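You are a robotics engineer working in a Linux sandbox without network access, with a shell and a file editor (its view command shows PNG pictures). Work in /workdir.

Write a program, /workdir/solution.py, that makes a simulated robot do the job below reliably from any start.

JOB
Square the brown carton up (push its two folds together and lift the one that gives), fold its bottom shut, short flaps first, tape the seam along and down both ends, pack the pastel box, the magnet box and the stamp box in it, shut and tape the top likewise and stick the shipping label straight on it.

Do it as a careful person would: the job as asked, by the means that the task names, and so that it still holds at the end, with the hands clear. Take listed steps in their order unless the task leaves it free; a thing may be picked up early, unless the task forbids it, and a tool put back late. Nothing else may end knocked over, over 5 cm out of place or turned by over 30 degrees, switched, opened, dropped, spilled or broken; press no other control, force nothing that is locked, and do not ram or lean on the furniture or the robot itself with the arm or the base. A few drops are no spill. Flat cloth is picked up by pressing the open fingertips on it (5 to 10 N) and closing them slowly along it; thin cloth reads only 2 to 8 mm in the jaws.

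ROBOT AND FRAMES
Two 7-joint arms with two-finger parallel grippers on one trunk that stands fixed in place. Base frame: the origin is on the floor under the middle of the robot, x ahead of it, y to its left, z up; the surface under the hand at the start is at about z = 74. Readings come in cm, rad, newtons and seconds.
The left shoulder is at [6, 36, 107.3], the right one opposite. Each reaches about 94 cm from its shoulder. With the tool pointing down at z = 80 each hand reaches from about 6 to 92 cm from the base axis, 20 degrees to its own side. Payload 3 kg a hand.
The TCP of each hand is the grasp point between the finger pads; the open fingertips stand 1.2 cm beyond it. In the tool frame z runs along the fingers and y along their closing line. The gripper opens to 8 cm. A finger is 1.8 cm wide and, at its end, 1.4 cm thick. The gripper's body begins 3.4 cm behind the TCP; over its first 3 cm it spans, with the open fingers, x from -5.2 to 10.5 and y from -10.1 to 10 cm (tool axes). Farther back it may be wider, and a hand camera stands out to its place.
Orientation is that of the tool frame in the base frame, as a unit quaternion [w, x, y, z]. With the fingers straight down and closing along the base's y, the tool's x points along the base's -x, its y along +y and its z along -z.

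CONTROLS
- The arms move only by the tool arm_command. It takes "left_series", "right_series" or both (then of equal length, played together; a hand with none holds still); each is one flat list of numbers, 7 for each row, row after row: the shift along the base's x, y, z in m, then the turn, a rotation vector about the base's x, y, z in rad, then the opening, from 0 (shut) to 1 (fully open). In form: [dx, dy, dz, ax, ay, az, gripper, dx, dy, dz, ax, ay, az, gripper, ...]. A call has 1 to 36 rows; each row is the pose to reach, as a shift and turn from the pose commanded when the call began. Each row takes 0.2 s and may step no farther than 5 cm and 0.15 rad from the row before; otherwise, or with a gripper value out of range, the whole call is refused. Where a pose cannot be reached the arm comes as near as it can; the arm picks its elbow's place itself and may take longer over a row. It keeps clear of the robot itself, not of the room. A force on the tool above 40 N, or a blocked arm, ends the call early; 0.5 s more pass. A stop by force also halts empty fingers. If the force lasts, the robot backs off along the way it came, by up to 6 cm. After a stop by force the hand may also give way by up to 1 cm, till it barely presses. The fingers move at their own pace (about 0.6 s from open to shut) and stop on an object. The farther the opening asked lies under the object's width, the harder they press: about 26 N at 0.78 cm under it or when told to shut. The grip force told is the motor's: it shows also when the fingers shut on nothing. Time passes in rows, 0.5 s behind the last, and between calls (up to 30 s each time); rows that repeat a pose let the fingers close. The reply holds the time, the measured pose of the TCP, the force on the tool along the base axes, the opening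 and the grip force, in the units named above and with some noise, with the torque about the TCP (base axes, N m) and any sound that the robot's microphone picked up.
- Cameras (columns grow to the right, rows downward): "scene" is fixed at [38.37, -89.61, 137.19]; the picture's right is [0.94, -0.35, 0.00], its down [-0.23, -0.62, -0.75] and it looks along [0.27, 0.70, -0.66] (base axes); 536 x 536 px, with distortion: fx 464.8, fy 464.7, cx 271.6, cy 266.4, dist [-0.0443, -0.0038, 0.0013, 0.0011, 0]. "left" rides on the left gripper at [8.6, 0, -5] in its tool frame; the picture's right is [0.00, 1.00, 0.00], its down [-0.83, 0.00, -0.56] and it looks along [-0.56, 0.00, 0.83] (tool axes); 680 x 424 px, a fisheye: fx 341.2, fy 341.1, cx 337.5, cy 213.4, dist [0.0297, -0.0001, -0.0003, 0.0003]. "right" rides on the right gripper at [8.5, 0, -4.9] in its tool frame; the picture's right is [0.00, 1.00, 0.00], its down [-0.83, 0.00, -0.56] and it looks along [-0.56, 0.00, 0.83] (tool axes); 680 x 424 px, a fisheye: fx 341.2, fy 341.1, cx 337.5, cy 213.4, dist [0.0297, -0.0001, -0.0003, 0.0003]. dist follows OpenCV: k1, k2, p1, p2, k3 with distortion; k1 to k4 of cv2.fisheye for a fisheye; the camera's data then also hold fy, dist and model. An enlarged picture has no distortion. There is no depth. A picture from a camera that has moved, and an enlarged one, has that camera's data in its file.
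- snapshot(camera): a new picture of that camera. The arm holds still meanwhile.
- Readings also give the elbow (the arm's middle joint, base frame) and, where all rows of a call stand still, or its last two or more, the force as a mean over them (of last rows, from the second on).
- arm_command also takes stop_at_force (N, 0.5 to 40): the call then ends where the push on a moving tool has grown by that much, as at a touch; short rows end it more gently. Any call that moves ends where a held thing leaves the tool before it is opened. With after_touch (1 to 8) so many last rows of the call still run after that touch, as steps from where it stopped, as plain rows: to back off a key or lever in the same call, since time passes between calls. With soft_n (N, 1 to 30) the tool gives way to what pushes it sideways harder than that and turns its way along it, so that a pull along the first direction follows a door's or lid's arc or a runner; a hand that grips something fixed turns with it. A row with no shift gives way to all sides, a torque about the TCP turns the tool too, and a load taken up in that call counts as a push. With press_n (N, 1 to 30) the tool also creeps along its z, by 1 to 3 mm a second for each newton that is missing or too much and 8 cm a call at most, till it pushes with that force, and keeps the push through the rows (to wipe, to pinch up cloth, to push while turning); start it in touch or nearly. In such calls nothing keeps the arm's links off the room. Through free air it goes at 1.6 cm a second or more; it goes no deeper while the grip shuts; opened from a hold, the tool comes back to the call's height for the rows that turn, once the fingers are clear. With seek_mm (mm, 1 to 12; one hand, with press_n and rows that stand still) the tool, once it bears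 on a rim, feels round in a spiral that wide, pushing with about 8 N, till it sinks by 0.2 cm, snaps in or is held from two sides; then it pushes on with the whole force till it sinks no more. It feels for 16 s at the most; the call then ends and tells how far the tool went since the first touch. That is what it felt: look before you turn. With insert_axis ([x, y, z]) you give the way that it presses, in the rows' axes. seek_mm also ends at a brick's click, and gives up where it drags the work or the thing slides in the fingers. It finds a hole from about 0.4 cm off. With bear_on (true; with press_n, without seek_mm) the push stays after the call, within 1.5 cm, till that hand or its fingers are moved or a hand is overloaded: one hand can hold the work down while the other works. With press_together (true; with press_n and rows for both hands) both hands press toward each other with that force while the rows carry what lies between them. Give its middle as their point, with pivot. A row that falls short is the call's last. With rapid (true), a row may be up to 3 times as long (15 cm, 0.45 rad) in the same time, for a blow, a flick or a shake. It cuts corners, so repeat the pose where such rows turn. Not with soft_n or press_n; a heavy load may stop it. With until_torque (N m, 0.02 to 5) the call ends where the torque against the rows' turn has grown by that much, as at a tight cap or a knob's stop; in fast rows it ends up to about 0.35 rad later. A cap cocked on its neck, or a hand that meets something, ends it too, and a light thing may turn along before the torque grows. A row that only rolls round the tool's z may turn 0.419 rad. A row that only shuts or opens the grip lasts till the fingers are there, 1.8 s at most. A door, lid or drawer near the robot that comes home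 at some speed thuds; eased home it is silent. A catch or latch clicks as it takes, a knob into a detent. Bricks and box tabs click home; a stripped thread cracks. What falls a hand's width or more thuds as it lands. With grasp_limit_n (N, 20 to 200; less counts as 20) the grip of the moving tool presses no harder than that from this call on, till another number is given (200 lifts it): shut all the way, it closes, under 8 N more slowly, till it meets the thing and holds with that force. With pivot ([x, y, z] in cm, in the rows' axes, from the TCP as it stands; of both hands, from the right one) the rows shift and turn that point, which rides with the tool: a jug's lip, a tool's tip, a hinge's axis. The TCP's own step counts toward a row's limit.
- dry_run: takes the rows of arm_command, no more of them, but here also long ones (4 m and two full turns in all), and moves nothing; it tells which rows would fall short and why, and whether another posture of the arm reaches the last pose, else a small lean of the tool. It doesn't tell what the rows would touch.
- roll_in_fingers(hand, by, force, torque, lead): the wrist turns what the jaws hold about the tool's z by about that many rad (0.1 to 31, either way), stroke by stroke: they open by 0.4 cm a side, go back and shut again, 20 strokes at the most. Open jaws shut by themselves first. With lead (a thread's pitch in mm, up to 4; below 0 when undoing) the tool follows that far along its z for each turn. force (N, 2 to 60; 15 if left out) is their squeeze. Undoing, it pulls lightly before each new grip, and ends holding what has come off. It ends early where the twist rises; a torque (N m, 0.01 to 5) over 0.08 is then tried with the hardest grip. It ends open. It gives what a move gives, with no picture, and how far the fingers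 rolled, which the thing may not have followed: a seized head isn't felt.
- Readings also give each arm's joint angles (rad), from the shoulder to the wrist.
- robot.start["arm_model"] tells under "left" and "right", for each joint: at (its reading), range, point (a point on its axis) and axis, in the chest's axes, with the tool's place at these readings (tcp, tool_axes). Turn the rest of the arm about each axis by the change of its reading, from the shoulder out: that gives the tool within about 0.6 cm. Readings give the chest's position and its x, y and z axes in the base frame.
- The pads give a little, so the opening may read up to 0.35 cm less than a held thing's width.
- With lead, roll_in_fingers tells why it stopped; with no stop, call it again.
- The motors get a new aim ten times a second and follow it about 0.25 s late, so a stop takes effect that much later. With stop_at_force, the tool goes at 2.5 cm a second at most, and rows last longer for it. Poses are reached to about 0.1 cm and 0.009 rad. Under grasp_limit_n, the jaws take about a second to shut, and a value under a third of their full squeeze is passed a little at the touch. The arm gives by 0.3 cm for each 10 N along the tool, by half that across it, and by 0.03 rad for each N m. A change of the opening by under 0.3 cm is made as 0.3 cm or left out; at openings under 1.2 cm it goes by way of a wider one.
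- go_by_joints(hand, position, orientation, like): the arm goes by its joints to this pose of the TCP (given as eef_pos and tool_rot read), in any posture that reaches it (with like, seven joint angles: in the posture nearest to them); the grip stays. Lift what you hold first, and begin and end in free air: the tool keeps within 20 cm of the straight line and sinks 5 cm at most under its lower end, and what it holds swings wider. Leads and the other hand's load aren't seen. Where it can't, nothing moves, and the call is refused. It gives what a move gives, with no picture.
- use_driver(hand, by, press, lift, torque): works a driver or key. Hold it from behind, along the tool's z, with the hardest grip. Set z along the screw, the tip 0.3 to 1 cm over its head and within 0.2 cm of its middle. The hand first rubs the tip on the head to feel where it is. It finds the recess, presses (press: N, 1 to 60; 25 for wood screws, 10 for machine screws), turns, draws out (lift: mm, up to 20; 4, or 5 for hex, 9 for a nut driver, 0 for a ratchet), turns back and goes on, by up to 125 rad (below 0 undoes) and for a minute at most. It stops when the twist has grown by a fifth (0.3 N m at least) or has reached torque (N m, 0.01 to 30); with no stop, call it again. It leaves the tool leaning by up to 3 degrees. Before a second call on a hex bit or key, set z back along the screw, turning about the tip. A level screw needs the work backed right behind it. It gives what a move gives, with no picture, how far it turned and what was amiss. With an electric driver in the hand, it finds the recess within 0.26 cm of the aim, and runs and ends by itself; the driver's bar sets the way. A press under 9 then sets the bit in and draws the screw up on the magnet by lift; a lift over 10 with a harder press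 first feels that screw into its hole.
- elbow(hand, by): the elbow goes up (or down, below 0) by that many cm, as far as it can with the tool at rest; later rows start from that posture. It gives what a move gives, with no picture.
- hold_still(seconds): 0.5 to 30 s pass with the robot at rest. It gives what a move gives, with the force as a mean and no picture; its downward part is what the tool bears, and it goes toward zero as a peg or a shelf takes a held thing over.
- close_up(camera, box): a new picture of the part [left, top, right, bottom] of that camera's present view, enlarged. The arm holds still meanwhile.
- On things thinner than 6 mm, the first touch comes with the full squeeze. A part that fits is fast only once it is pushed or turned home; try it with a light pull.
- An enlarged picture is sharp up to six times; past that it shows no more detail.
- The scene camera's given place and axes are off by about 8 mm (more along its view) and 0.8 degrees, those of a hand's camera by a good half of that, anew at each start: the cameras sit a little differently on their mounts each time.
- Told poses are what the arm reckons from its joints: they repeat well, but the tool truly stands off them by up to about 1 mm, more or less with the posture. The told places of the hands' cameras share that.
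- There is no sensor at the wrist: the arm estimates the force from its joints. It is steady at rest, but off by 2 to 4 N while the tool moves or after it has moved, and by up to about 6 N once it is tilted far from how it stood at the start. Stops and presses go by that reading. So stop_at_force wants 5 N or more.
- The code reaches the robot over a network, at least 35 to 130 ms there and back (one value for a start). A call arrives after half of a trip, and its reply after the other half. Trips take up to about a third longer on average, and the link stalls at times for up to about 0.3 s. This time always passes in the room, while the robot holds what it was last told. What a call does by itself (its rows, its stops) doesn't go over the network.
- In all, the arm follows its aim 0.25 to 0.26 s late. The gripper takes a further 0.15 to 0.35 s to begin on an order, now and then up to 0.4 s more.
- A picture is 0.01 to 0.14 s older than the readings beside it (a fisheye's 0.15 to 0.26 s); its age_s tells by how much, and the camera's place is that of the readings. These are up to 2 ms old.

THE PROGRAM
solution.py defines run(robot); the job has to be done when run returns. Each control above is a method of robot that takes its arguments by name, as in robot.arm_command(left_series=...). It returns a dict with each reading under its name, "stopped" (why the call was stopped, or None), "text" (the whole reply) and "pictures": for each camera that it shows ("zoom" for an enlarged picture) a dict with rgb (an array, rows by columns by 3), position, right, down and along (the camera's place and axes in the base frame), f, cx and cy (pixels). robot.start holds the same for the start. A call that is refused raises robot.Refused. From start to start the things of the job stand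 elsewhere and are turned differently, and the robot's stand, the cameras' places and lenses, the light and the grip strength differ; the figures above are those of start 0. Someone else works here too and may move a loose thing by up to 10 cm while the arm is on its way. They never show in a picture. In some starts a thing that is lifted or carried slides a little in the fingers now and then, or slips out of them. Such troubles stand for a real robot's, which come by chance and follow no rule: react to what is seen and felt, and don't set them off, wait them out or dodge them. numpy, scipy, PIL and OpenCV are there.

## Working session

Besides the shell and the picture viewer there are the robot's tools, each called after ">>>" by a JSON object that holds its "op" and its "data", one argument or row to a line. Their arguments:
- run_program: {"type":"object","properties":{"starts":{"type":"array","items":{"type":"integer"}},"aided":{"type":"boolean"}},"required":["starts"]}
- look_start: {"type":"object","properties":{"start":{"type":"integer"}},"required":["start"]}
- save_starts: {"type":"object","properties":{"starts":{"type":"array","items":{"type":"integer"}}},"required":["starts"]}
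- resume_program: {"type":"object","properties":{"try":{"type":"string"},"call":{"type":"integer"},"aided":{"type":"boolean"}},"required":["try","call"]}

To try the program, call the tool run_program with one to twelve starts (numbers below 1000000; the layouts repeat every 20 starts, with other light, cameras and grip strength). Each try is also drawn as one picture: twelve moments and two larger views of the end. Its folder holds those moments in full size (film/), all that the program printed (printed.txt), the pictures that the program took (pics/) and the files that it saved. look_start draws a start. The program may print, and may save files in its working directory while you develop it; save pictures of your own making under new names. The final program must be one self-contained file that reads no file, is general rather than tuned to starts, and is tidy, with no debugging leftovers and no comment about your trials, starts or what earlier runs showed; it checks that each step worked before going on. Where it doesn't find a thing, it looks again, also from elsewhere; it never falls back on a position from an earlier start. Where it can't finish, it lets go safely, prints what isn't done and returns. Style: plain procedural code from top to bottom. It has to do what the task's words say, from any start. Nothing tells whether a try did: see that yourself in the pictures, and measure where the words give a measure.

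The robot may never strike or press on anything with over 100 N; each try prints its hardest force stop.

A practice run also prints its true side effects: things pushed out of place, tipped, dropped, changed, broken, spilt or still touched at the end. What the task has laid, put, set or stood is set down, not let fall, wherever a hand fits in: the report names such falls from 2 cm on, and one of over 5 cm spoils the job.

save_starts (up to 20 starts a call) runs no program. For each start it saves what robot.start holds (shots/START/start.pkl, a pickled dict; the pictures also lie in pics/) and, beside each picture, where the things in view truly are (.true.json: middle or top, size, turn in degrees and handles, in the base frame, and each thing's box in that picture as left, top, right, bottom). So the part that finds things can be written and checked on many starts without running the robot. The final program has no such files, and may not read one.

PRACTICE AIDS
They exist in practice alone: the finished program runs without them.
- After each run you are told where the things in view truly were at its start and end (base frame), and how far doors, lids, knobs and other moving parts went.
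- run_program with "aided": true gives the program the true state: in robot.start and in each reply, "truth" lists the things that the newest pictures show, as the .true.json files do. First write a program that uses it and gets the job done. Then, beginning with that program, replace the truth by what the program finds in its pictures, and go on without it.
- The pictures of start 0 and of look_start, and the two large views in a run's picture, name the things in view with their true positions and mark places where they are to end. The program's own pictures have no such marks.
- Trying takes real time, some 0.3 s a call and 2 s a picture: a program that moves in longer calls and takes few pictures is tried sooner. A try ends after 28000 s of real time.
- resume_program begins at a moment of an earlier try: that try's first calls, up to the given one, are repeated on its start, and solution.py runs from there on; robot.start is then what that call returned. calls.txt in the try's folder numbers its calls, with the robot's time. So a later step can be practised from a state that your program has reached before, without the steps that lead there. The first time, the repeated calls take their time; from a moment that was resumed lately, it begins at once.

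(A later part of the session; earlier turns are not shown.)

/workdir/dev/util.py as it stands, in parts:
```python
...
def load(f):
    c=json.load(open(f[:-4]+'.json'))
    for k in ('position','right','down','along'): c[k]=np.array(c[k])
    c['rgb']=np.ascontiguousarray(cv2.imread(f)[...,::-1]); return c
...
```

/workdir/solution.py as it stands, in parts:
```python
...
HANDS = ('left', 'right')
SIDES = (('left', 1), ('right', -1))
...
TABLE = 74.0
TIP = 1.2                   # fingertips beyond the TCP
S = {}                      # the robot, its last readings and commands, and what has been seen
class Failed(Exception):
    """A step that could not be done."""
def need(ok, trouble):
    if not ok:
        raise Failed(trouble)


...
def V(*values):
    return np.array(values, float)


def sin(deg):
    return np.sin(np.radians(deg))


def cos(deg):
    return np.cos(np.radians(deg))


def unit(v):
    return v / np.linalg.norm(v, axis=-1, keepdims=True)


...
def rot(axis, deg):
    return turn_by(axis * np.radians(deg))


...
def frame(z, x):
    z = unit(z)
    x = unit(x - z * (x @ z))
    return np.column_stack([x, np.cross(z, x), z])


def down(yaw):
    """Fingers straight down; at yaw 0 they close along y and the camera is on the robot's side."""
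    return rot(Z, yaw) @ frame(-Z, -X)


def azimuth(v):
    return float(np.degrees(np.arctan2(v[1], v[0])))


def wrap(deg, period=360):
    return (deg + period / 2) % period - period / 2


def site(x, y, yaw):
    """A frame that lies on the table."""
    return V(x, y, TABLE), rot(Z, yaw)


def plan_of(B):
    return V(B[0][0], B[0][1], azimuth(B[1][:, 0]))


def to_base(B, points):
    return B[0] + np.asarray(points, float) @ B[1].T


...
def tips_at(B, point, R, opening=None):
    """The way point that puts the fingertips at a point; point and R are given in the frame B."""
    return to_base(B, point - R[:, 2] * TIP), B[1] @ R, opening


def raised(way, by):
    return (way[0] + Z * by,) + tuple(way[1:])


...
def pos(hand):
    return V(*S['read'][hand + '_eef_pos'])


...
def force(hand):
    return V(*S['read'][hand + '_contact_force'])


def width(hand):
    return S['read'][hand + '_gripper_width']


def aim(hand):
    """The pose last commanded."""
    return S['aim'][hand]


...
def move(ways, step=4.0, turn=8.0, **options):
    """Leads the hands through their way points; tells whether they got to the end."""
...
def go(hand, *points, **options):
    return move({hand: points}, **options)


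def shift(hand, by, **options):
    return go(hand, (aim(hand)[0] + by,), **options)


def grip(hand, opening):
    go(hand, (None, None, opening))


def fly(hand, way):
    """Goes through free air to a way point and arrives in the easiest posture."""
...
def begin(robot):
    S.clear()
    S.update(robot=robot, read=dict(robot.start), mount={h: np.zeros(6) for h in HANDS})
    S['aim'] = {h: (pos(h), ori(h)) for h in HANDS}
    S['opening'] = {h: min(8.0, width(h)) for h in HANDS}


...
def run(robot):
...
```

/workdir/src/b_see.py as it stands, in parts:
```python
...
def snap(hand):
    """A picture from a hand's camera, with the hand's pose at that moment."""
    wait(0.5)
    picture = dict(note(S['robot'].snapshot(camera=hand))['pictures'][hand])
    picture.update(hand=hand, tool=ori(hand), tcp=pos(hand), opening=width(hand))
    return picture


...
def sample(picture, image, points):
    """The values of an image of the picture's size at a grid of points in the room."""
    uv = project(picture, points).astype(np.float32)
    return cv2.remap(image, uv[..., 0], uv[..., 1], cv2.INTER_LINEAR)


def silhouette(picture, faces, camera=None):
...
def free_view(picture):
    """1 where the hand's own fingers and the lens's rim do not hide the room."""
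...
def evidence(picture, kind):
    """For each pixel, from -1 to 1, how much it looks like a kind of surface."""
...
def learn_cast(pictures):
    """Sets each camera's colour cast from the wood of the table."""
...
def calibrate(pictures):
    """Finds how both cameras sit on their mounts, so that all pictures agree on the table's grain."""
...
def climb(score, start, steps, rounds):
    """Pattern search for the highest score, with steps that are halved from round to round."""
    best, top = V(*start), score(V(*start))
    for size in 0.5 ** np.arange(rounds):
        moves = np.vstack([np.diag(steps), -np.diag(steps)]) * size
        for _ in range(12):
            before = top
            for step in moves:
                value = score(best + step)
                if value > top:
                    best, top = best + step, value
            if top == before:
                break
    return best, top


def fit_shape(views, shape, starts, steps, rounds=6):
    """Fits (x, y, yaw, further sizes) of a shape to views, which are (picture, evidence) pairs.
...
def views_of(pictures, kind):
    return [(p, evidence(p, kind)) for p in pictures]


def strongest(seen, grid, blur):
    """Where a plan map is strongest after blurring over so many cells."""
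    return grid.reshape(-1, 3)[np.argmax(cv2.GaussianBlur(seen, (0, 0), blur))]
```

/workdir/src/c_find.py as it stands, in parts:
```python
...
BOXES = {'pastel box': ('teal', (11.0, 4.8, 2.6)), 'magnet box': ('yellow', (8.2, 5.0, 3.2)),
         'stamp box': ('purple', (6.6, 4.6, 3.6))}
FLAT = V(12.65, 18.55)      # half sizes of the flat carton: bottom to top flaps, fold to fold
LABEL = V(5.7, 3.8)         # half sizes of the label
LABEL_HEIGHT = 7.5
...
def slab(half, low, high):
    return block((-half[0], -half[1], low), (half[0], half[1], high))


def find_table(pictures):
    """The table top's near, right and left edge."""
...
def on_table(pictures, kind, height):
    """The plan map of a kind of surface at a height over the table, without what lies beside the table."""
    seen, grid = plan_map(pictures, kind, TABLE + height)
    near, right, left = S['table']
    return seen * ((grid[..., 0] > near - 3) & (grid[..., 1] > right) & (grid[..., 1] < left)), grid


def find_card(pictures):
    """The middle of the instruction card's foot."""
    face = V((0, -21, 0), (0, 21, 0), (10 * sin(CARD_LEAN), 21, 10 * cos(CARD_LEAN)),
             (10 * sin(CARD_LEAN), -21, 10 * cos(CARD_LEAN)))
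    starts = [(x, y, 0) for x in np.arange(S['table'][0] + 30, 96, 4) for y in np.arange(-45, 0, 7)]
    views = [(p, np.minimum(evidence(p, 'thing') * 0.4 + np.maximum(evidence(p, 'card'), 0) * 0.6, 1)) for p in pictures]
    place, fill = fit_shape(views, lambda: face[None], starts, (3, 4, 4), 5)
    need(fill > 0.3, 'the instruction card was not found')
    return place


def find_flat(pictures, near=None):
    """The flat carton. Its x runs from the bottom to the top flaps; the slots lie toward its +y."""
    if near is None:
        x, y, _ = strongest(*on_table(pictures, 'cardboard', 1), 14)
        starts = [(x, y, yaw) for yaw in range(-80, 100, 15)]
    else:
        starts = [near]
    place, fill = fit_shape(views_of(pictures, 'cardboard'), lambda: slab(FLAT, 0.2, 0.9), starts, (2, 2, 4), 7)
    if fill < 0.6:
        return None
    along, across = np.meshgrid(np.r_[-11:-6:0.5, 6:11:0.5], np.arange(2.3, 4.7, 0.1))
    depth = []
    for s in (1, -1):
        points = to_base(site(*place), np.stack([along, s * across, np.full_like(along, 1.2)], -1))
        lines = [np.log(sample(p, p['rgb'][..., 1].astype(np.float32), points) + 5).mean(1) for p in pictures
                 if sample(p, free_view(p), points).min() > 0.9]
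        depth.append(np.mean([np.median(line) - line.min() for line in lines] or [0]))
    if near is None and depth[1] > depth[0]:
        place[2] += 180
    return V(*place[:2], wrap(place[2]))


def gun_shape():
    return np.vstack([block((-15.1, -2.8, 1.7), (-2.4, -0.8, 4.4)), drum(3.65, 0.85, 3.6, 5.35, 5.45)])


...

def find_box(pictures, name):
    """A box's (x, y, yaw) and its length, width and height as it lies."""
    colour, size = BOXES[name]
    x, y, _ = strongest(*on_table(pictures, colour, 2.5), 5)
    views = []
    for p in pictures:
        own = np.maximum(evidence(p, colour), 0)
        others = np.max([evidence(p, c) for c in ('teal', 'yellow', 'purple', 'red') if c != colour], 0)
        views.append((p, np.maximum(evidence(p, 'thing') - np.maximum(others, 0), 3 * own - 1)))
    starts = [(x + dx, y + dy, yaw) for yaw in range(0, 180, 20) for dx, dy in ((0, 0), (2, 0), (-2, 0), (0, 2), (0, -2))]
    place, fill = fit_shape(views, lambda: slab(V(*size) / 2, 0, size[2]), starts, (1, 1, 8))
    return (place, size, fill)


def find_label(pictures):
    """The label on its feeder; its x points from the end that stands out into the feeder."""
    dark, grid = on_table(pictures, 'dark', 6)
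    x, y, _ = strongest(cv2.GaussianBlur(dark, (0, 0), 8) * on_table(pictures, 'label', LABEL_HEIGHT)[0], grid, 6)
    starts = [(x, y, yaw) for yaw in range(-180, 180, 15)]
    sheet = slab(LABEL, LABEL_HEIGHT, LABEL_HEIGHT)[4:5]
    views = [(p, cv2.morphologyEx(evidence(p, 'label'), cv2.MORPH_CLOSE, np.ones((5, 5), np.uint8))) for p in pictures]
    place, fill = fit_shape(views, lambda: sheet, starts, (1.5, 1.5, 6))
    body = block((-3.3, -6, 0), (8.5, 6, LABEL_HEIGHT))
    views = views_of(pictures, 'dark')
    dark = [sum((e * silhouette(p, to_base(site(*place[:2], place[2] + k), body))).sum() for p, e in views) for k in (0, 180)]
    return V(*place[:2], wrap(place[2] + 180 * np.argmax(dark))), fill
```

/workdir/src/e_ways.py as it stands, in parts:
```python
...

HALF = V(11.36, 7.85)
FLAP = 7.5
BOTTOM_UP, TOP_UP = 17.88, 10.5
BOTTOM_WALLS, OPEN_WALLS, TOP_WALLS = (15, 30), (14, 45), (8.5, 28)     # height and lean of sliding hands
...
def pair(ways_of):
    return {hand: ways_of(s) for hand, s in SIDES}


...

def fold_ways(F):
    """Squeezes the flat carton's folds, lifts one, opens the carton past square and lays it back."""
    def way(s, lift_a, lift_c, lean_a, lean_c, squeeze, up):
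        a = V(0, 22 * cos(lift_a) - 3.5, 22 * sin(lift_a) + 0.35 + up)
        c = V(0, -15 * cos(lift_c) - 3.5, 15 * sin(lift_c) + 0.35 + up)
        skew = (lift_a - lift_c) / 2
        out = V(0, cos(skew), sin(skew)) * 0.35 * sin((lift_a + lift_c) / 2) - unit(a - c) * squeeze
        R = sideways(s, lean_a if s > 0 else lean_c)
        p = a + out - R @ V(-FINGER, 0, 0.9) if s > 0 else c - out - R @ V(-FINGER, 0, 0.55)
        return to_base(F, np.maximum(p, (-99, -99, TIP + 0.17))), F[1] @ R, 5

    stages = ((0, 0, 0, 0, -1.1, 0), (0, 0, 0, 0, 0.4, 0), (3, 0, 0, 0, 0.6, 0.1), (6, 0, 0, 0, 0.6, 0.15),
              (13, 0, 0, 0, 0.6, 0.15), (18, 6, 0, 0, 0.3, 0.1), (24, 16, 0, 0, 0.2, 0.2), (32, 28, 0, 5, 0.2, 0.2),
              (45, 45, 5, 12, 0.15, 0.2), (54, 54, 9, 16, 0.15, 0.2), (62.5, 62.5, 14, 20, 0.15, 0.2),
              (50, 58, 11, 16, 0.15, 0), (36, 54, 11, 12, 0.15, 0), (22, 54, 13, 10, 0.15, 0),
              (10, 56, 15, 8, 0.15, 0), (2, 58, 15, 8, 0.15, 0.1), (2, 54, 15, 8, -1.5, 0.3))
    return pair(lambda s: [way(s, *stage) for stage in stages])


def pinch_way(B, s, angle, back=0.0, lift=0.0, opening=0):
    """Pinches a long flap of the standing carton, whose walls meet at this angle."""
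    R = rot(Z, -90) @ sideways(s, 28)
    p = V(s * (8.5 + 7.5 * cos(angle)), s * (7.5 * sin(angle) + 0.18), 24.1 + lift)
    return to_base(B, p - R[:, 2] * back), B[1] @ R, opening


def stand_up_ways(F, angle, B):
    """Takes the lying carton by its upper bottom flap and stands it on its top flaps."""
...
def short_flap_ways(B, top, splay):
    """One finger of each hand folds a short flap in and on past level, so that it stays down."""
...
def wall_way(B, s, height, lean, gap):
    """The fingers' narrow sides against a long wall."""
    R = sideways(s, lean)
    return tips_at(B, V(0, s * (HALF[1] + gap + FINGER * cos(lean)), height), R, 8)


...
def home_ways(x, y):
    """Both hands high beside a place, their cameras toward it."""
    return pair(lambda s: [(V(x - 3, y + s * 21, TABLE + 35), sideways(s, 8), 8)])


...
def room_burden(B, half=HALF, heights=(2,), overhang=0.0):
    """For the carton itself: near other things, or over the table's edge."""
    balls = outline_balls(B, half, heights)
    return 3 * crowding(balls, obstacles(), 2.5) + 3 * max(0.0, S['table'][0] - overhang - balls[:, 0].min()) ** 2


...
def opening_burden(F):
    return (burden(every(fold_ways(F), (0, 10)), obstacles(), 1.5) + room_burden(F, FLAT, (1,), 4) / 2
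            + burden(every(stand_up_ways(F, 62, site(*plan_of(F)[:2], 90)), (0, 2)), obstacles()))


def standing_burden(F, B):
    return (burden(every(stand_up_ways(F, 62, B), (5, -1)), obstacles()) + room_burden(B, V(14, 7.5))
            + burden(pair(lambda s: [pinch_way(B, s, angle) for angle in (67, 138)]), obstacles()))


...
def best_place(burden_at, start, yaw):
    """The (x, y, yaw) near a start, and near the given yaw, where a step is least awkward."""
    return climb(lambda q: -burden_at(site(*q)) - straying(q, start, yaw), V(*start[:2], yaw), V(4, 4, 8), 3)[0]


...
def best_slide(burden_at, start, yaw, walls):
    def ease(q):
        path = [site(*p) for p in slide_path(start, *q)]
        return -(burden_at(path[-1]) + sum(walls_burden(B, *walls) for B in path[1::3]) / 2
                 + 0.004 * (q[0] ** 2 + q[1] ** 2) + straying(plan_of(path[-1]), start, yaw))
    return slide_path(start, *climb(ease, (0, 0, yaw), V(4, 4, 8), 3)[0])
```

```bash
cd /workdir; python3 - <<'E'
s=open('src/b_see.py').read()
s=s.replace("        moves = np.vstack([np.diag(steps), -np.diag(steps)]) * size\n","        moves = [k * size * step for step in np.diag(steps) if step.any() for k in (1, -1)]\n")
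open('src/b_see.py','w').write(s)
s=open('src/c_find.py').read()
a=s.index("def find_flat"); b=s.index("def gun_shape")
s=s[:a]+'''def lying_shape(angle):
    """The carton on one long wall, its walls opened to this angle."""
    rise = V(0, -15 * cos(angle), 15 * sin(angle) + 0.45)
    ring = V((0, -3.55, 0.15), (0, 18.55, 0.15))
    ring = np.vstack([ring, ring[::-1] + rise])
    after, end = np.roll(ring, -1, 0), X * FLAT[0]
    return np.stack([ring - end, ring + end, after + end, after - end], 1)


def find_flat(pictures):
    """The flat carton. Its x runs from the bottom to the top flaps; the slots lie toward its +y."""
    x, y, _ = strongest(*on_table(pictures, 'cardboard', 1), 14)
    starts = [(x, y, yaw) for yaw in range(-80, 100, 15)]
    place, fill = fit_shape(views_of(pictures, 'cardboard'), lambda: lying_shape(2), starts, (2, 2, 4))
    if fill < 0.6:
        return None
    along, across = np.meshgrid(np.r_[-11:-6:0.5, 6:11:0.5], np.arange(2.3, 4.7, 0.1))
    depth = []
    for s in (1, -1):
        points = to_base(site(*place), np.stack([along, s * across, np.full_like(along, 1.2)], -1))
        lines = [np.log(sample(p, p['rgb'][..., 1].astype(np.float32), points) + 5).mean(1) for p in pictures
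                 if sample(p, free_view(p), points).min() > 0.9]
        depth.append(np.mean([np.median(line) - line.min() for line in lines] or [0]))
    return V(*place[:2], wrap(place[2] + 180 * np.argmax(depth)))


def find_lying(pictures, near):
    """The lying carton near a place: (x, y, yaw, angle of its walls) and how well it fits."""
    starts = [(*near[:3], angle) for angle in (2, 30, 62)]
    return fit_shape(views_of(pictures, 'cardboard'), lying_shape, starts, (2, 2, 4, 8), 7)


def standing_shape(top, angle, *flaps):
    """The standing carton; the flaps are the long ones at +y and -y and the short ones at +x and -x."""
    wall, end = V(cos(angle), sin(angle), 0) * HALF[1], X * HALF[0]
    sides = ((wall, end, Y, top - 0.2), (-wall, end, -Y, top - 0.2),
             (end, wall, V(sin(angle), -cos(angle), 0), top - 0.6), (-end, wall, V(-sin(angle), cos(angle), 0), top - 0.6))
    faces = [V(wall + end, wall - end, -wall - end, end - wall) + Z * (top - 0.6)]
    for (middle, half, outward, height), flap in zip(sides, flaps):
        hinge, short = middle + Z * height, half - unit(half) * 0.45
        edge = hinge + FLAP * (Z * cos(flap) - outward * sin(flap))
        faces += [V(middle - half, middle + half, hinge + half, hinge - half), V(hinge - short, hinge + short, edge + short, edge - short)]
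    return V(*faces)


def find_standing(pictures, near, top, flaps, angle=None):
    """The standing carton near a place: (x, y, yaw, angle of its walls, four flaps) and how well it fits."""
    steps = (1.5, 1.5, 4, 6 * (angle is not None), 10, 10, 10, 10)
    return fit_shape(views_of(pictures, 'carton'), lambda *q: standing_shape(top, *q), [(*near[:3], angle or 90, *flaps)], steps)


'''+s[b:]
s=s.replace("LABEL = V(5.7","HALF = V(11.36, 7.85)       # half sizes of the standing carton\nFLAP = 7.5\nLABEL = V(5.7")
a=s.index("def find_box"); b=s.index("def find_label")
s=s[:a]+'''def find_box(pictures, name, near=None, floor=0.0):
    """A box's (x, y, yaw), its length, width and height as it lies, and how well it fits."""
    colour, (length, breadth, height) = BOXES[name]
    x, y = strongest(*on_table(pictures, colour, 2.5), 5)[:2] if near is None else near[:2]
    views = []
    for p in pictures:
        others = np.max([evidence(p, c) for c in ('teal', 'yellow', 'purple', 'red', 'dark') if c != colour], 0)
        views.append((p, np.maximum(evidence(p, 'thing') - np.maximum(others, 0), evidence(p, colour))))
    starts = [(x + dx, y + dy, yaw) for yaw in range(0, 180, 20) for dx, dy in ((0, 0), (2, 0), (-2, 0), (0, 2), (0, -2))]
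    size = V(length, breadth, height)
    place, fill = fit_shape(views, lambda: slab(size / 2, floor, floor + size[2]), starts, (1, 1, 8))
    faces = to_base(site(*place), slab(size / 2, floor, floor + size[2]))
    masks = [silhouette(p, faces) * free_view(p) for p in pictures]
    coloured = sum((mask * (evidence(p, colour) > 0)).sum() for p, mask in zip(pictures, masks)) / (np.sum(masks) + 1)
    return (place, size) if fill > 0.5 and coloured > 0.04 else None


'''+s[b:]
s=s.replace("    return V(*place[:2], wrap(place[2] + 180 * np.argmax(dark))), fill","    return V(*place[:2], wrap(place[2] + 180 * np.argmax(dark))) if fill > 0.6 else None")
s=s.replace("    need(fill > 0.3, 'the instruction card was not found')\n    return place","    return place if fill > 0.3 else None")
open('src/c_find.py','w').write(s)
s=open('src/e_ways.py').read()
s=s.replace("HALF = V(11.36, 7.85)\nFLAP = 7.5\n","")
s=s.replace("def fold_ways(F):","def fold_ways(F, angle=2):").replace('''    def way(s, lift_a, lift_c, lean_a, lean_c, squeeze, up):
''','''    def way(s, lift_a, lift_c, lean_a, lean_c, squeeze, up):
        lift_c = max(lift_c, angle - 4)
''')
open('src/e_ways.py','w').write(s)
E
cat > src/f_steps.py <<'E'


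# ---------------------------------------------------------------- steps that recur

HIGH = TABLE + 35           # a height at which the hands pass over everything


def play(ways, doing, part=slice(None), **options):
    need(move({hand: points[part] for hand, points in ways.items()}, **options), 'a hand was stopped while ' + doing)


def rise(*hands):
    low = {h: [(V(*aim(h)[0][:2], HIGH),)] for h in hands if aim(h)[0][2] < HIGH - 3}
    if low:
        move(low)


def hover(ways):
    """Brings the hands over their first way points, high above the work."""
    rise(*ways)
    for hand, points in ways.items():
        p, R, opening = points[0]
        fly(hand, (V(*p[:2], max(p[2], HIGH)), R, opening))


def approach(ways, doing):
    """Brings the hands to their first way points from above; tells whether they got there untouched."""
    hover(ways)
    play({h: [raised(points[0], 4)] for h, points in ways.items()}, doing)
    return move({h: points[:1] for h, points in ways.items()}, stop_at_force=12)


def look_from_home():
    hover(home_ways(*S['carton'][:2]))
    return [snap(hand) for hand in HANDS]


def look_around(yaw, tilt, x, z):
    """A picture from each hand, over its own half of the table."""
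    rise(*HANDS)
    for (hand, s), y in zip(SIDES, (6, -42)):
        fly(hand, (V(x, y, z), rot(Z, s * yaw) @ rot(Y, tilt) @ down(0), 8))
    return [snap(hand) for hand in HANDS]


def search(find, what, pictures=()):
    """Looks for a thing, from one further place after another until it is found."""
    found = find(pictures) if pictures else None
    for view in ((0, 20, 50, 118), (0, 25, 60, 114), (0, 10, 42, 114), (40, 15, 52, 114)):
        if found is None:
            pictures = list(pictures[-2:]) + look_around(*view)
            found = find(pictures)
    need(found is not None, what + ' was not found')
    return found


def look_at_carton(top, flaps, angle=None):
    """Books where the standing carton is; returns its frame, the angle of its walls and its flaps."""
    def find(pictures):
        q, fill = find_standing(pictures, S['carton'], top, flaps, angle)
        return q if fill > 0.45 else None

    S['pictures'] = look_from_home()
    q = search(find, 'the standing carton', S['pictures'])
    S['carton'] = q[:3]
    return site(*q[:3]), q[3], q[4:]


def press_to(hand, newtons):
    for _ in range(4):
        missing = newtons - force(hand)[2]
        if missing > 3:
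            shift(hand, -Z * min(0.4, missing * 0.025))


def drag_path(start, goal, burden_at):
    """A curve between two places on the table that keeps a thing clear of the others."""
    def path(bow):
        return [start + (goal - start) * t + V(*bow, 0) * 4 * t * (1 - t) for t in np.linspace(0, 1, 9)]
    return path(climb(lambda bow: -sum(burden_at(site(*q)) for q in path(bow)) - 0.05 * bow @ bow, (0, 0), V(3, 3), 3)[0])


def drag(hand, path, height, R, opening, newtons):
    """Presses the fingertips on a thing and takes it along a path; R is given in the thing's frame."""
    def way(place, up):
        return tips_at(site(*place), Z * (height + up), R, opening)

    if approach({hand: [way(path[0], 0.8)]}, 'reaching for a thing to draw it aside'):
        go(hand, way(path[0], -0.6), step=0.5, stop_at_force=newtons)
        press_to(hand, newtons + 1)
        up = to_base(aim(hand), Z * TIP)[2] - TABLE - height
        go(hand, *[way(place, up) for place in path[1:]], step=1.2, turn=4)
    shift(hand, Z * 6)


def slide_carton(burden_at, yaw, top, flaps, walls):
    """Slides the carton between both hands to where the next step is easy, and returns its frame."""
    B = site(*S['carton'])
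    for _ in range(3):
        path = [site(*place) for place in best_slide(burden_at, S['carton'], yaw, walls)]
        if approach(pair(lambda s: [wall_way(B, s, *walls, 1.8)]), 'reaching for the walls'):
            move(pair(lambda s: [wall_way(B, s, *walls, -0.3)]), step=0.6)
            if move(pair(lambda s: [wall_way(A, s, *walls, -0.3) for A in path[1:]]), step=1.2, turn=5):
                B = path[-1]
        S['carton'] = V(*(pos('left') + pos('right'))[:2] / 2, azimuth(pos('left') - pos('right')) - 90)
        move(pair(lambda s: [wall_way(site(*S['carton']), s, walls[0] + up, walls[1], 2.5) for up in (0, 8)]))
        B, _, flaps = look_at_carton(top, flaps)
        if burden_at(B) < burden_at(path[-1]) + 3 and abs(wrap(S['carton'][2] - plan_of(path[-1])[2])) < 8:
            return B, flaps
    raise Failed('the carton could not be slid to its place')


# ---------------------------------------------------------------- the job

def survey():
    rise(*HANDS)
    pictures = [p for view in ((0, 20, 50, 118), (50, 10, 50, 110), (-90, 10, 50, 108)) for p in look_around(*view)]
    learn_cast(pictures)
    calibrate(pictures)
    S['table'] = find_table(pictures)
    S['card'] = search(find_card, 'the instruction card', pictures)
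    S['gun'] = search(find_gun, 'the tape gun', pictures)
    S['label'] = search(find_label, 'the label', pictures)
    S['boxes'] = {name: search(lambda seen: find_box(seen, name), 'the ' + name, pictures) for name in BOXES}
    S['carton'] = search(find_flat, 'the flat carton', pictures)


def look_at_lying():
    def find(pictures):
        q, fill = find_lying(pictures, S['carton'])
        return q if fill > 0.6 else None

    q = search(find, 'the lying carton', look_from_home())
    S['carton'] = q[:3]
    return site(*q[:3]), q[3]


def open_carton():
    """Draws the flat carton clear of the other things, pushes its folds together and lifts one."""
    drags = 0
    for _ in range(8):
        F, angle = look_at_lying()
        if angle > 45:
            S['angle'] = angle
            return
        goal = best_place(opening_burden, S['carton'], 0)
        if drags < 4 and opening_burden(F) > opening_burden(site(*goal)) + 1.5:
            drags += 1
            path = drag_path(S['carton'], goal, lambda B: room_burden(B, FLAT, (1,), 10))
            drag('right', path, 0.9, down(-(goal[2] + S['carton'][2]) / 2 + 20), 8, 10)
            S['carton'] = goal
            continue
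        ways = fold_ways(F, angle)
        if approach(ways, 'reaching for the folds'):
            move({h: points[1:] for h, points in ways.items()}, step=1.0)
        move({h: [(aim(h)[0] + F[1] @ V(0, s * 1.0, 0.5),), (aim(h)[0] + F[1] @ V(0, s * 2, 8),)] for h, s in SIDES}, step=2)
    raise Failed('the flat carton did not open')


def stand_up():
    """Stands the opened carton on its top flaps."""
    F, angle = site(*S['carton']), S['angle']
    goal = best_place(lambda B: standing_burden(F, B), S['carton'], 80)
    ways = stand_up_ways(F, angle, site(*goal))
    approach(ways, 'reaching for a flap')
    play(ways, 'reaching for a flap', slice(1, 3), step=2)
    grip('left', 0)
    need(width('left') > 0.15, 'the flap was missed')
    play(ways, 'standing the carton up', slice(3, -1), step=2.5, turn=6)
    go('left', ways['left'][-1], step=0.7)
    grip('left', 4)
    shift('left', -7 * aim('left')[1][:, 2])
    S['carton'] = goal


def square_up():
    """Bends the standing carton past square and back, and sets it down where its flaps are easy to fold."""
    angle = 67
    for attempt in range(4):
        B, angle, _ = look_at_carton(BOTTOM_UP, (0, 0, 0, 0), angle)
        if attempt and abs(angle - 90) < 5:
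            return
        goal = best_place(folding_burden, S['carton'], 60)
        approach(pair(lambda s: [pinch_way(B, s, angle, back=5, opening=5)]), 'reaching for the long flaps')
        play(pair(lambda s: [pinch_way(B, s, angle, opening=5), pinch_way(B, s, angle)]), 'reaching for the long flaps', step=2)
        move({h: [(None, None, 0)] for h in HANDS})
        if min(width(h) for h in HANDS) > 0.15:
            bends = [*np.linspace(angle, 140, 8), *np.linspace(140, 89, 6)]
            path = [site(*(S['carton'] + (goal - S['carton']) * t)) for t in np.linspace(0.2, 1, 5)]
            move(pair(lambda s: [pinch_way(B, s, a, lift=0.4) for a in bends] + [pinch_way(A, s, 89, lift=0.6) for A in path]
                      + [pinch_way(path[-1], s, 89)]), step=1.5, turn=5)
            S['carton'], angle = goal, 90
        move({h: [(None, None, 4)] for h in HANDS})
        move({h: [(aim(h)[0] - 7 * aim(h)[1][:, 2],)] for h in HANDS})
    raise Failed('the carton did not stay square')


def fold_short_flaps(top, flaps):
    B = site(*S['carton'])
    for _ in range(3):
        ways = short_flap_ways(B, top, max(0, -min(flaps[2:])))
        if approach(ways, 'reaching for the short flaps'):
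            move({h: points[1:] for h, points in ways.items()}, step=1.5)
        B, _, flaps = look_at_carton(top, (*flaps[:2], 90, 90))
        if min(flaps[2:]) > 50:
            return flaps
    raise Failed('the short flaps did not stay folded')
E
cat > dev/z_dev.py <<'E'


# ================= development wrapper =================
import pickle, time, traceback
_T = {}
class Spy:
    def __init__(self, robot, n):
        self.r, self.n, self.start, self.Refused = robot, n, robot.start, robot.Refused
    def __getattr__(self, name):
        def call(**kw):
            self.n += 1
            try: r = getattr(self.r, name)(**kw)
            except self.Refused as e:
                print(f'   #{self.n} REFUSED {name} {str(e)[:150]}'); raise
            if name == 'snapshot': _T.update({t['name'].replace('brown carton ', ''): dict(t, n=self.n) for t in r.get('truth') or []})
            m = ' | '.join(l for l in r['text'].split('\n') if not l.startswith(('clock', 'left_', 'right_', 'chest')) and 'joints allow' not in l and 'stops so far' not in l and 'picture' not in l)
            if VERBOSE and name == 'arm_command' or (m and name != 'snapshot' and not ('as much as was asked' in m and QUIET)):
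                print(f'   #{self.n} {name[:6]}', ' '.join(f"{h[0].upper()}{np.round(r[h + '_eef_pos'], 1).tolist()}F{np.round(r[h + '_contact_force']).astype(int).tolist()}w{r[h + '_gripper_width']:.1f}" for h in HANDS if h + '_series' in kw or kw.get('hand') == h).replace(' ', ''), m[:150])
            return r
        return call
VERBOSE = False; QUIET = True
def rd(a, k=1): return str(np.round(np.asarray(a, float), k).tolist()).replace(' ', '')
def fresh(): return {k: t for k, t in _T.items() if t['n'] > S['robot'].n - 8}
def true_standing(yaw):
    T = fresh(); pv = {k: V(*t['pivot']) for k, t in T.items() if k.endswith('flap')}
    us = [V(*t['axis']) for k, t in T.items() if k.endswith('flap') and k.split()[0] in ('front', 'back')]
    u = us[0] * np.sign(us[0] @ V(cos(yaw), sin(yaw), 0))
    pv.update({k.replace('brown carton', 'front'): V(*t['centre']) for k, t in T.items() if k in ('brown carton', 'back wall', 'left wall', 'right wall')})
    m = {w: np.mean([p for k, p in pv.items() if k.startswith(w)], 0) for w in ('front', 'back', 'left', 'right') if any(k.startswith(w) for k in pv)}
    c = (m['front'] + m['back']) / 2 if 'front' in m and 'back' in m else (m['left'] + m['right']) / 2
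    return V(c[0], c[1], azimuth(u))
def flaps_now():
    T = fresh()
    return ' '.join(e[0] + ':' + ','.join(f"{T[k]['now']:.0f}" if k in T else '?' for k in [f'{w} {e} flap' for w in ('front', 'back', 'left', 'right')]) for e in ('bottom', 'top')) + ' th' + ','.join(f"{T[k]['now']:.0f}" for k in ('right wall', 'left wall') if k in T)[:3]
LOG = []
def _wrap(name, show):
    f = globals()[name]
    def g(*a, **k):
        t = time.process_time(); r = f(*a, **k)
        try: s = show(r, *a, **k)
        except Exception as e: s = f'{r} ({e!r})'[:150]
        if s: print(f"  #{S['robot'].n} {name}: {s}" + (f' {time.process_time() - t:.0f}s' if time.process_time() - t > 3 else ''))
        if name.startswith('find_') and a: LOG.append((name, [{x: y for x, y in p.items() if x not in ('free', 'seen')} for p in a[0]], a[1:], k, r, fresh()))
        return r
    globals()[name] = g
def _lying(r, *a):
    s = f'{rd(r[0])} fill {r[1]:.2f}'
    if 'brown carton' in fresh():
        t = fresh()['brown carton']; yaw = t['yaw'] + 90; c = V(*t['centre']) - rot(Z, yaw) @ Y * 7.5
        s += f" err {rd(r[0][:3] - V(c[0], c[1], yaw))} {flaps_now().split()[-1]}"
    return s
def _standing(r, *a):
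    s = f'{rd(r[0][:3])}{rd(r[0][3:], 0)} fill {r[1]:.2f}'
    if fresh(): s += f' err {rd(r[0][:3] - true_standing(r[0][2]))} {flaps_now()}'
    return s
def _thing(name, dy, per):
    def show(r, pics, *a, **k):
        n = a[0] if name is None else name
        if r is None: return f'{n} NOT FOUND'
        q = r[0] if isinstance(r, tuple) else r; t = fresh().get(n) or (_T.get(n) if len(pics) > 4 else None)
        return f'{n[:6]} {rd(q)}' + (f" err {rd([q[0] - t['centre'][0], q[1] - t['centre'][1], wrap(q[2] - t['yaw'] - dy, per)])} z{t['centre'][2]} tilt{t['tilt']}" if t else '')
    return show
_wrap('find_lying', _lying); _wrap('find_standing', _standing)
_wrap('find_gun', _thing('red tape gun', 0, 360)); _wrap('find_box', _thing(None, 0, 180)); _wrap('find_label', _thing('shipping label', 90, 360))
_wrap('best_place', lambda r, *a: rd(r, 0)); _wrap('best_slide', lambda r, *a: rd(r[-1], 0))
def dev_run(robot, steps, resume=None, first=0, last=99):
    begin(robot); n = 0
    if resume:
        old = pickle.load(open(f'/workdir/runs/{resume}/state{first}.pkl', 'rb')); n = old.pop('n'); S.update(old)
    S['robot'] = Spy(robot, n)
    try:
        for i, step in list(enumerate(steps))[first:last + 1]:
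            print(f"== {i} {getattr(step, '__name__', '')} at call {S['robot'].n} t={S['read']['clock']:.0f}")
            pickle.dump({**{k: v for k, v in S.items() if k not in ('robot', 'read', 'pictures')}, 'n': S['robot'].n}, open(f'state{i}.pkl', 'wb'))
            step()
        print(f"== end at call {S['robot'].n} t={S['read']['clock']:.0f}")
        pickle.dump({**{k: v for k, v in S.items() if k not in ('robot', 'read', 'pictures')}, 'n': S['robot'].n}, open(f'state{i + 1}.pkl', 'wb'))
    except Exception:
        print('FAILED at call', S['robot'].n, ''.join(traceback.format_exc().splitlines(True)[-7:]))
    pickle.dump((S['mount'], S['cast'], S.get('table'), LOG), open('log.pkl', 'wb'))
E
cat > dev/b.sh <<'E'
#!/bin/bash
# usage: b.sh 'python body of run(robot)'
cd /workdir; cat src/[a-y]_*.py dev/z_dev.py > solution.py; printf 'def run(robot):\n    global VERBOSE, QUIET\n    %s\n' "$1" >> solution.py; python3 -m py_compile solution.py && python3 -m pyflakes solution.py 2>/dev/null | head
E
chmod +x dev/b.sh; dev/b.sh 'VERBOSE=True; dev_run(robot,[survey,open_carton,stand_up,square_up,lambda:fold_short_flaps(BOTTOM_UP,(0,0,0,0))])'
```

```text
(no output)
```

>>> {"op": "run_program", "data": {
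  "starts": [0],
  "aided": true
}}

```text
start 0: the program ran to its end; ended at 160 s after 102 calls; force stops 1, the hardest at 46 N; side effects: parcel front bottom is still touched; picture: runs/049_start0/film.png
truly, at the start (base frame, cm): brown carton middle [61.0, -26.5, 74.2], turned -90.0 degrees; pastel box middle [48.6, -7.0, 75.3], turned 79.0 degrees; brown carton inside top [56.6, -26.5, 81.8], turned -90.0 degrees; magnet box middle [56.2, 10.5, 75.6], turned -86.0 degrees; stamp box middle [58.4, -8.4, 75.8], turned 36.0 degrees; shipping label middle [72.0, 2.5, 81.5], turned -90.0 degrees; label feeder middle [74.6, 2.5, 77.7], turned -90.0 degrees; brown carton back bottom flap middle [52.1, -41.5, 75.1], turned to 0.0 degrees (shut 90.0, open 0.0); brown carton back wall middle [61.0, -41.5, 75.1], turned to 178.0 degrees (shut 90.0, open 0.0); brown carton right bottom flap middle [52.5, -45.0, 74.4], turned to -0.0 degrees (shut 90.0, open 0.0); brown carton right wall middle [61.0, -45.0, 74.4], turned to 2.0 degrees (shut 90.0, open 0.0); brown carton back top flap middle [69.9, -41.5, 75.1], turned to 0.0 degrees (shut 90.0, open 0.0); brown carton right top flap middle [69.5, -45.0, 74.4], turned to -0.0 degrees (shut 90.0, open 0.0); brown carton front bottom flap middle [52.1, -26.5, 74.2], turned to 0.0 degrees (shut 90.0, open 0.0); brown carton left bottom flap middle [52.5, -23.0, 74.8], turned to 0.0 degrees (shut 90.0, open 0.0); brown carton left wall middle [61.0, -23.0, 74.8], turned to 2.0 degrees (shut 90.0, open 0.0)
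truly, at the end (base frame, cm): brown carton middle [49.7, -26.2, 86.6], turned -98.0 degrees; pastel box middle [48.6, -7.0, 75.3], turned 79.0 degrees; magnet box middle [56.2, 10.5, 75.6], turned -86.0 degrees; stamp box middle [58.4, -8.4, 75.8], turned 36.0 degrees; shipping label middle [72.0, 2.5, 81.5], turned -90.0 degrees; brown carton left bottom flap middle [57.6, -19.7, 95.1], turned to -0.5 degrees (shut 90.0, open 0.0); brown carton right bottom flap middle [54.1, -41.8, 95.1], turned to -0.3 degrees (shut 90.0, open 0.0); brown carton front bottom flap middle [49.6, -26.2, 95.5], turned to -0.9 degrees (shut 90.0, open 0.0); brown carton back bottom flap middle [62.1, -35.3, 95.5], turned to -0.7 degrees (shut 90.0, open 0.0); brown carton left wall middle [57.6, -19.8, 86.6], turned to 61.2 degrees (shut 90.0, open 0.0); brown carton right wall middle [54.2, -41.8, 86.6], turned to 61.2 degrees (shut 90.0, open 0.0); brown carton back wall middle [62.0, -35.3, 86.6], turned to 118.8 degrees (shut 90.0, open 0.0); brown carton left top flap middle [57.6, -19.8, 78.2], turned to 0.0 degrees (shut 90.0, open 0.0); brown carton right top flap middle [54.2, -41.8, 78.2], turned to -0.0 degrees (shut 90.0, open 0.0); brown carton front top flap middle [49.6, -26.2, 77.8], turned to -1.0 degrees (shut 90.0, open 0.0); brown carton back top flap middle [61.9, -35.3, 77.8], turned to 1.6 degrees (shut 90.0, open 0.0)
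truly, parts that move: brown carton back bottom flap turns from 90 (shut) to 0 (open) degrees: 0 at the start, -1.8 to 0.1 on the way, -0.7 at the end; brown carton back wall turns from 90 (shut) to 0 (open) degrees: 178 at the start, 71 to 178 on the way, 118.8 at the end; brown carton right bottom flap turns from 90 (shut) to 0 (open) degrees: -0 at the start, -0.3 to -0 on the way, -0.3 at the end; brown carton right wall turns from 90 (shut) to 0 (open) degrees: 2 at the start, 2 to 109 on the way, 61.2 at the end; brown carton back top flap turns from 90 (shut) to 0 (open) degrees: 0 at the start, 0 to 1.6 on the way, 1.6 at the end; brown carton right top flap turns from 90 (shut) to 0 (open) degrees: -0 at the start, -0 to -0 on the way, -0 at the end; brown carton front bottom flap turns from 90 (shut) to 0 (open) degrees: 0 at the start, -0.9 to 0.2 on the way, -0.9 at the end; brown carton left bottom flap turns from 90 (shut) to 0 (open) degrees: 0 at the start, -0.5 to 0 on the way, -0.5 at the end
w5.0 
   #68 arm_co L[58.0,-13.5,79.3]F[-2,0,1]w5.0R[56.8,-54.6,79.4]F[0,-1,0]w5.0 
   #69 arm_co L[57.9,-13.5,75.4]F[0,0,-1]w5.0R[56.8,-54.6,75.3]F[-1,-1,3]w5.0 
   #70 arm_co L[57.7,-22.2,91.8]F[-1,3,-1]w5.0R[57.0,-46.7,87.4]F[-1,-1,2]w5.0 
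   #71 arm_co L[58.0,-12.9,75.4]F[-3,1,1]w5.0R[57.0,-49.0,87.8]F[0,1,0]w5.0 
   #72 arm_co L[58.0,-10.9,83.4]F[0,1,2]w5.0R[57.0,-50.9,95.7]F[-1,0,-1]w5.0 
   #73 arm_co L[58.0,-10.9,108.9]F[0,2,0]w5.0R[56.9,-50.9,109.0]F[-2,0,-1]w5.0 
   #74 arm_co L[54.4,-13.0,108.9]F[-1,2,0]w8.0 
   #75 arm_co R[54.3,-55.0,109.0]F[1,1,0]w8.0 
  #79 find_lying: [57.8,-34.5,-2.1,60.5] fill 0.95
== 2 stand_up at call 79 t=123
  #79 best_place: [56.0,-30.0,80.0]
   #81 arm_co L[40.7,-22.2,109.0]F[-1,5,3]w5.0 
   #82 arm_co L[40.6,-22.3,91.7]F[-2,4,3]w5.0 
   #83 arm_co L[40.7,-22.2,87.7]F[-2,5,4]w5.0 
   #84 arm_co L[46.6,-25.9,87.7]F[-3,5,2]w0.3 
   #85 arm_co L[46.6,-25.9,87.7]F[-3,5,3]w0.3 
   #86 arm_co L[63.5,-27.0,100.1]F[-3,3,-1]w0.3 
   #87 arm_co L[63.5,-27.0,98.3]F[-1,1,2]w0.3 
   #88 arm_co L[63.4,-27.0,98.1]F[-2,2,0]w4.0 
   #89 arm_co L[64.0,-23.6,104.2]F[1,2,-2]w4.0 
== 3 square_up at call 89 t=144
   #90 arm_co L[64.1,-23.5,108.9]F[-1,2,0]w4.0 
   #92 arm_co L[52.8,-9.5,109.0]F[-1,2,-1]w8.0 
   #93 arm_co R[52.8,-51.5,108.9]F[-2,0,0]w8.0 
  #97 find_standing: [55.6,-30.6,80.2][64.0,-1.0,-1.0,-4.0,-3.0] fill 0.96 err [-0.2,0.1,-0.0] b:0,0,0,-0 t:0,?,0,-0 th65,
  #97 best_place: [57.0,-29.0,60.0]
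   #98 arm_co L[51.2,-15.5,109.0]F[-2,2,1]w5.0 
   #99 arm_co R[60.0,-45.7,109.0]F[-2,-1,0]w5.0 
   #100 arm_co L[51.2,-15.5,106.5]F[-2,0,0]w5.0R[60.0,-45.7,106.5]F[0,1,0]w5.0 
   #101 arm_co L[51.2,-15.4,102.5]F[-2,1,0]w5.0R[60.0,-45.7,102.4]F[1,0,0]w5.0 
   #102 arm_co L[50.8,-17.8,99.8]F[-2,1,-1]w0.6R[60.9,-44.0,100.0]F[3,-1,0]w1.8 stopped in row 4 (right hand): the force on the tool passed its limit at 46 N (the readings are from after the stop); the commanded pose is now the me
FAILED at call 102     ~~~~^^^^^^^^^^^^^^^^^^^^^^^^^^^^^^^^^^^^^^^^^^^^^^^^^^^^^^^^^^^^^^^^^^^^^^^^^^^^^^^^^^^^^^^^^^^^^^^^^^^^^^^^^^^^^^^^^^^^
  File "solution.py", line 1001, in play
    need(move({hand: points[part] for hand, points in ways.items()}, **options), 'a hand was stopped while ' + doing)
    ~~~~^^^^^^^^^^^^^^^^^^^^^^^^^^^^^^^^^^^^^^^^^^^^^^^^^^^^^^^^^^^^^^^^^^^^^^^^^^^^^^^^^^^^^^^^^^^^^^^^^^^^^^^^^^^^^
  File "solution.py", line 25, in need
    raise Failed(trouble)
<run_path>.Failed: a hand was stopped while reaching for the long flaps
```

```bash
cd /workdir; head -62 runs/049_start0/printed.txt | cut -c1-200
```

```text
== 0 survey at call 0 t=0
   #1 arm_co L[62.8,3.9,109.1]F[-1,1,-2]w8.0R[55.9,-41.4,109.0]F[-1,1,1]w8.0 
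   #2 arm_co L[50.0,6.0,118.0]F[-1,0,1]w8.0 
   #3 arm_co R[49.9,-42.0,118.0]F[-1,0,0]w8.0 
   #9 arm_co L[50.0,6.0,110.0]F[-1,1,1]w8.0 
   #11 arm_co R[50.0,-42.0,110.0]F[-1,1,1]w8.0 
   #17 arm_co L[50.0,6.0,108.0]F[1,1,-1]w8.0 
   #19 arm_co R[50.0,-42.0,108.0]F[-2,0,2]w8.0 
  #23 find_gun: red ta [62.6,-65.6,9.9]
  #23 find_label: shippi [72.1,2.5,0.6] err [0.1,0.0,0.6] z81.5 tilt0
  #23 find_box: pastel [48.5,-7.0,78.0] err [-0.1,0.0,-1.0] z75.3 tilt0
  #23 find_box: magnet [56.2,10.6,93.5] err [0.0,0.1,-0.5] z75.6 tilt0
  #23 find_box: stamp  [58.4,-8.4,36.0] err [-0.0,-0.0,0.0] z75.8 tilt0
== 1 open_carton at call 23 t=25
   #25 arm_co L[57.7,-13.0,109.0]F[0,5,0]w8.0 
   #27 arm_co R[57.7,-55.0,109.0]F[-2,1,1]w8.0 
  #31 find_lying: [60.9,-34.0,-0.3,1.4] fill 0.93 err [-0.1,0.0,-0.3] th2,2
  #31 best_place: [56.0,-34.0,-4.0]
   #33 arm_co R[60.9,-34.0,109.0]F[-2,-1,0]w8.0 
   #34 arm_co R[60.8,-34.0,80.9]F[-1,1,2]w8.0 
   #35 arm_co R[60.9,-33.9,76.9]F[0,0,2]w8.0 
   #36 arm_co R[60.9,-33.9,76.5]F[-1,1,2]w8.0 stopped in row 3 (right hand): the force on the tool changed by as much as was asked; the commanded pose now lies on the row's line, as far along as t
   #37 arm_co R[60.9,-33.9,76.5]F[-2,1,6]w8.0 
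   #38 arm_co R[60.9,-33.9,76.5]F[-3,0,9]w8.0 
   #39 arm_co R[56.0,-34.1,76.5]F[1,0,8]w8.0 
   #40 arm_co R[55.8,-34.1,82.1]F[0,1,0]w8.0 
   #41 arm_co R[55.9,-34.0,109.0]F[-1,1,1]w8.0 
   #42 arm_co L[52.8,-13.0,109.0]F[-2,1,0]w8.0 
   #44 arm_co R[52.9,-55.0,109.0]F[-1,1,1]w8.0 
  #48 find_lying: [56.5,-34.1,-0.6,2.0] fill 0.93 err [-0.2,-0.1,-0.6] th2,2
  #48 best_place: [58.0,-34.0,-2.0]
   #50 arm_co R[56.5,-34.1,109.0]F[-1,-1,0]w8.0 
   #51 arm_co R[56.5,-34.1,80.9]F[0,0,2]w8.0 
   #52 arm_co R[56.5,-34.1,77.0]F[0,0,3]w8.0 
   #53 arm_co R[56.5,-34.1,76.5]F[-1,1,2]w8.0 stopped in row 3 (right hand): the force on the tool changed by as much as was asked; the commanded pose now lies on the row's line, as far along as t
   #54 arm_co R[56.5,-34.1,76.5]F[-2,1,7]w8.0 
   #55 arm_co R[56.5,-34.1,76.5]F[-3,1,10]w8.0 
   #56 arm_co R[57.4,-34.1,76.5]F[-7,1,9]w8.0 
   #57 arm_co R[57.4,-34.2,82.1]F[0,0,0]w8.0 
   #58 arm_co R[57.4,-34.1,109.0]F[0,1,-2]w8.0 
   #59 arm_co L[54.5,-13.0,109.0]F[-1,2,0]w8.0 
   #61 arm_co R[54.5,-55.1,109.0]F[1,2,0]w8.0 
  #65 find_lying: [57.4,-34.1,-1.6,1.8] fill 0.93 err [-0.0,-0.1,0.4] th2,2
  #65 best_place: [57.0,-34.0,-2.0]
   #66 arm_co L[58.0,-13.5,109.0]F[0,2,0]w5.0 
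   #67 arm_co R[56.8,-54.5,109.0]F[-3,0,0]w5.0 
   #68 arm_co L[58.0,-13.5,79.3]F[-2,0,1]w5.0R[56.8,-54.6,79.4]F[0,-1,0]w5.0 
   #69 arm_co L[57.9,-13.5,75.4]F[0,0,-1]w5.0R[56.8,-54.6,75.3]F[-1,-1,3]w5.0 
   #70 arm_co L[57.7,-22.2,91.8]F[-1,3,-1]w5.0R[57.0,-46.7,87.4]F[-1,-1,2]w5.0 
   #71 arm_co L[58.0,-12.9,75.4]F[-3,1,1]w5.0R[57.0,-49.0,87.8]F[0,1,0]w5.0 
   #72 arm_co L[58.0,-10.9,83.4]F[0,1,2]w5.0R[57.0,-50.9,95.7]F[-1,0,-1]w5.0 
   #73 arm_co L[58.0,-10.9,108.9]F[0,2,0]w5.0R[56.9,-50.9,109.0]F[-2,0,-1]w5.0 
   #74 arm_co L[54.4,-13.0,108.9]F[-1,2,0]w8.0 
   #75 arm_co R[54.3,-55.0,109.0]F[1,1,0]w8.0 
  #79 find_lying: [57.8,-34.5,-2.1,60.5] fill 0.95
== 2 stand_up at call 79 t=123
  #79 best_place: [56.0,-30.0,80.0]
   #81 arm_co L[40.7,-22.2,109.0]F[-1,5,3]w5.0 
   #82 arm_co L[40.6,-22.3,91.7]F[-2,4,3]w5.0 
   #83 arm_co L[40.7,-22.2,87.7]F[-2,5,4]w5.0 
   #84 arm_co L[46.6,-25.9,87.7]F[-3,5,2]w0.3 
   #85 arm_co L[46.6,-25.9,87.7]F[-3,5,3]w0.3 
```

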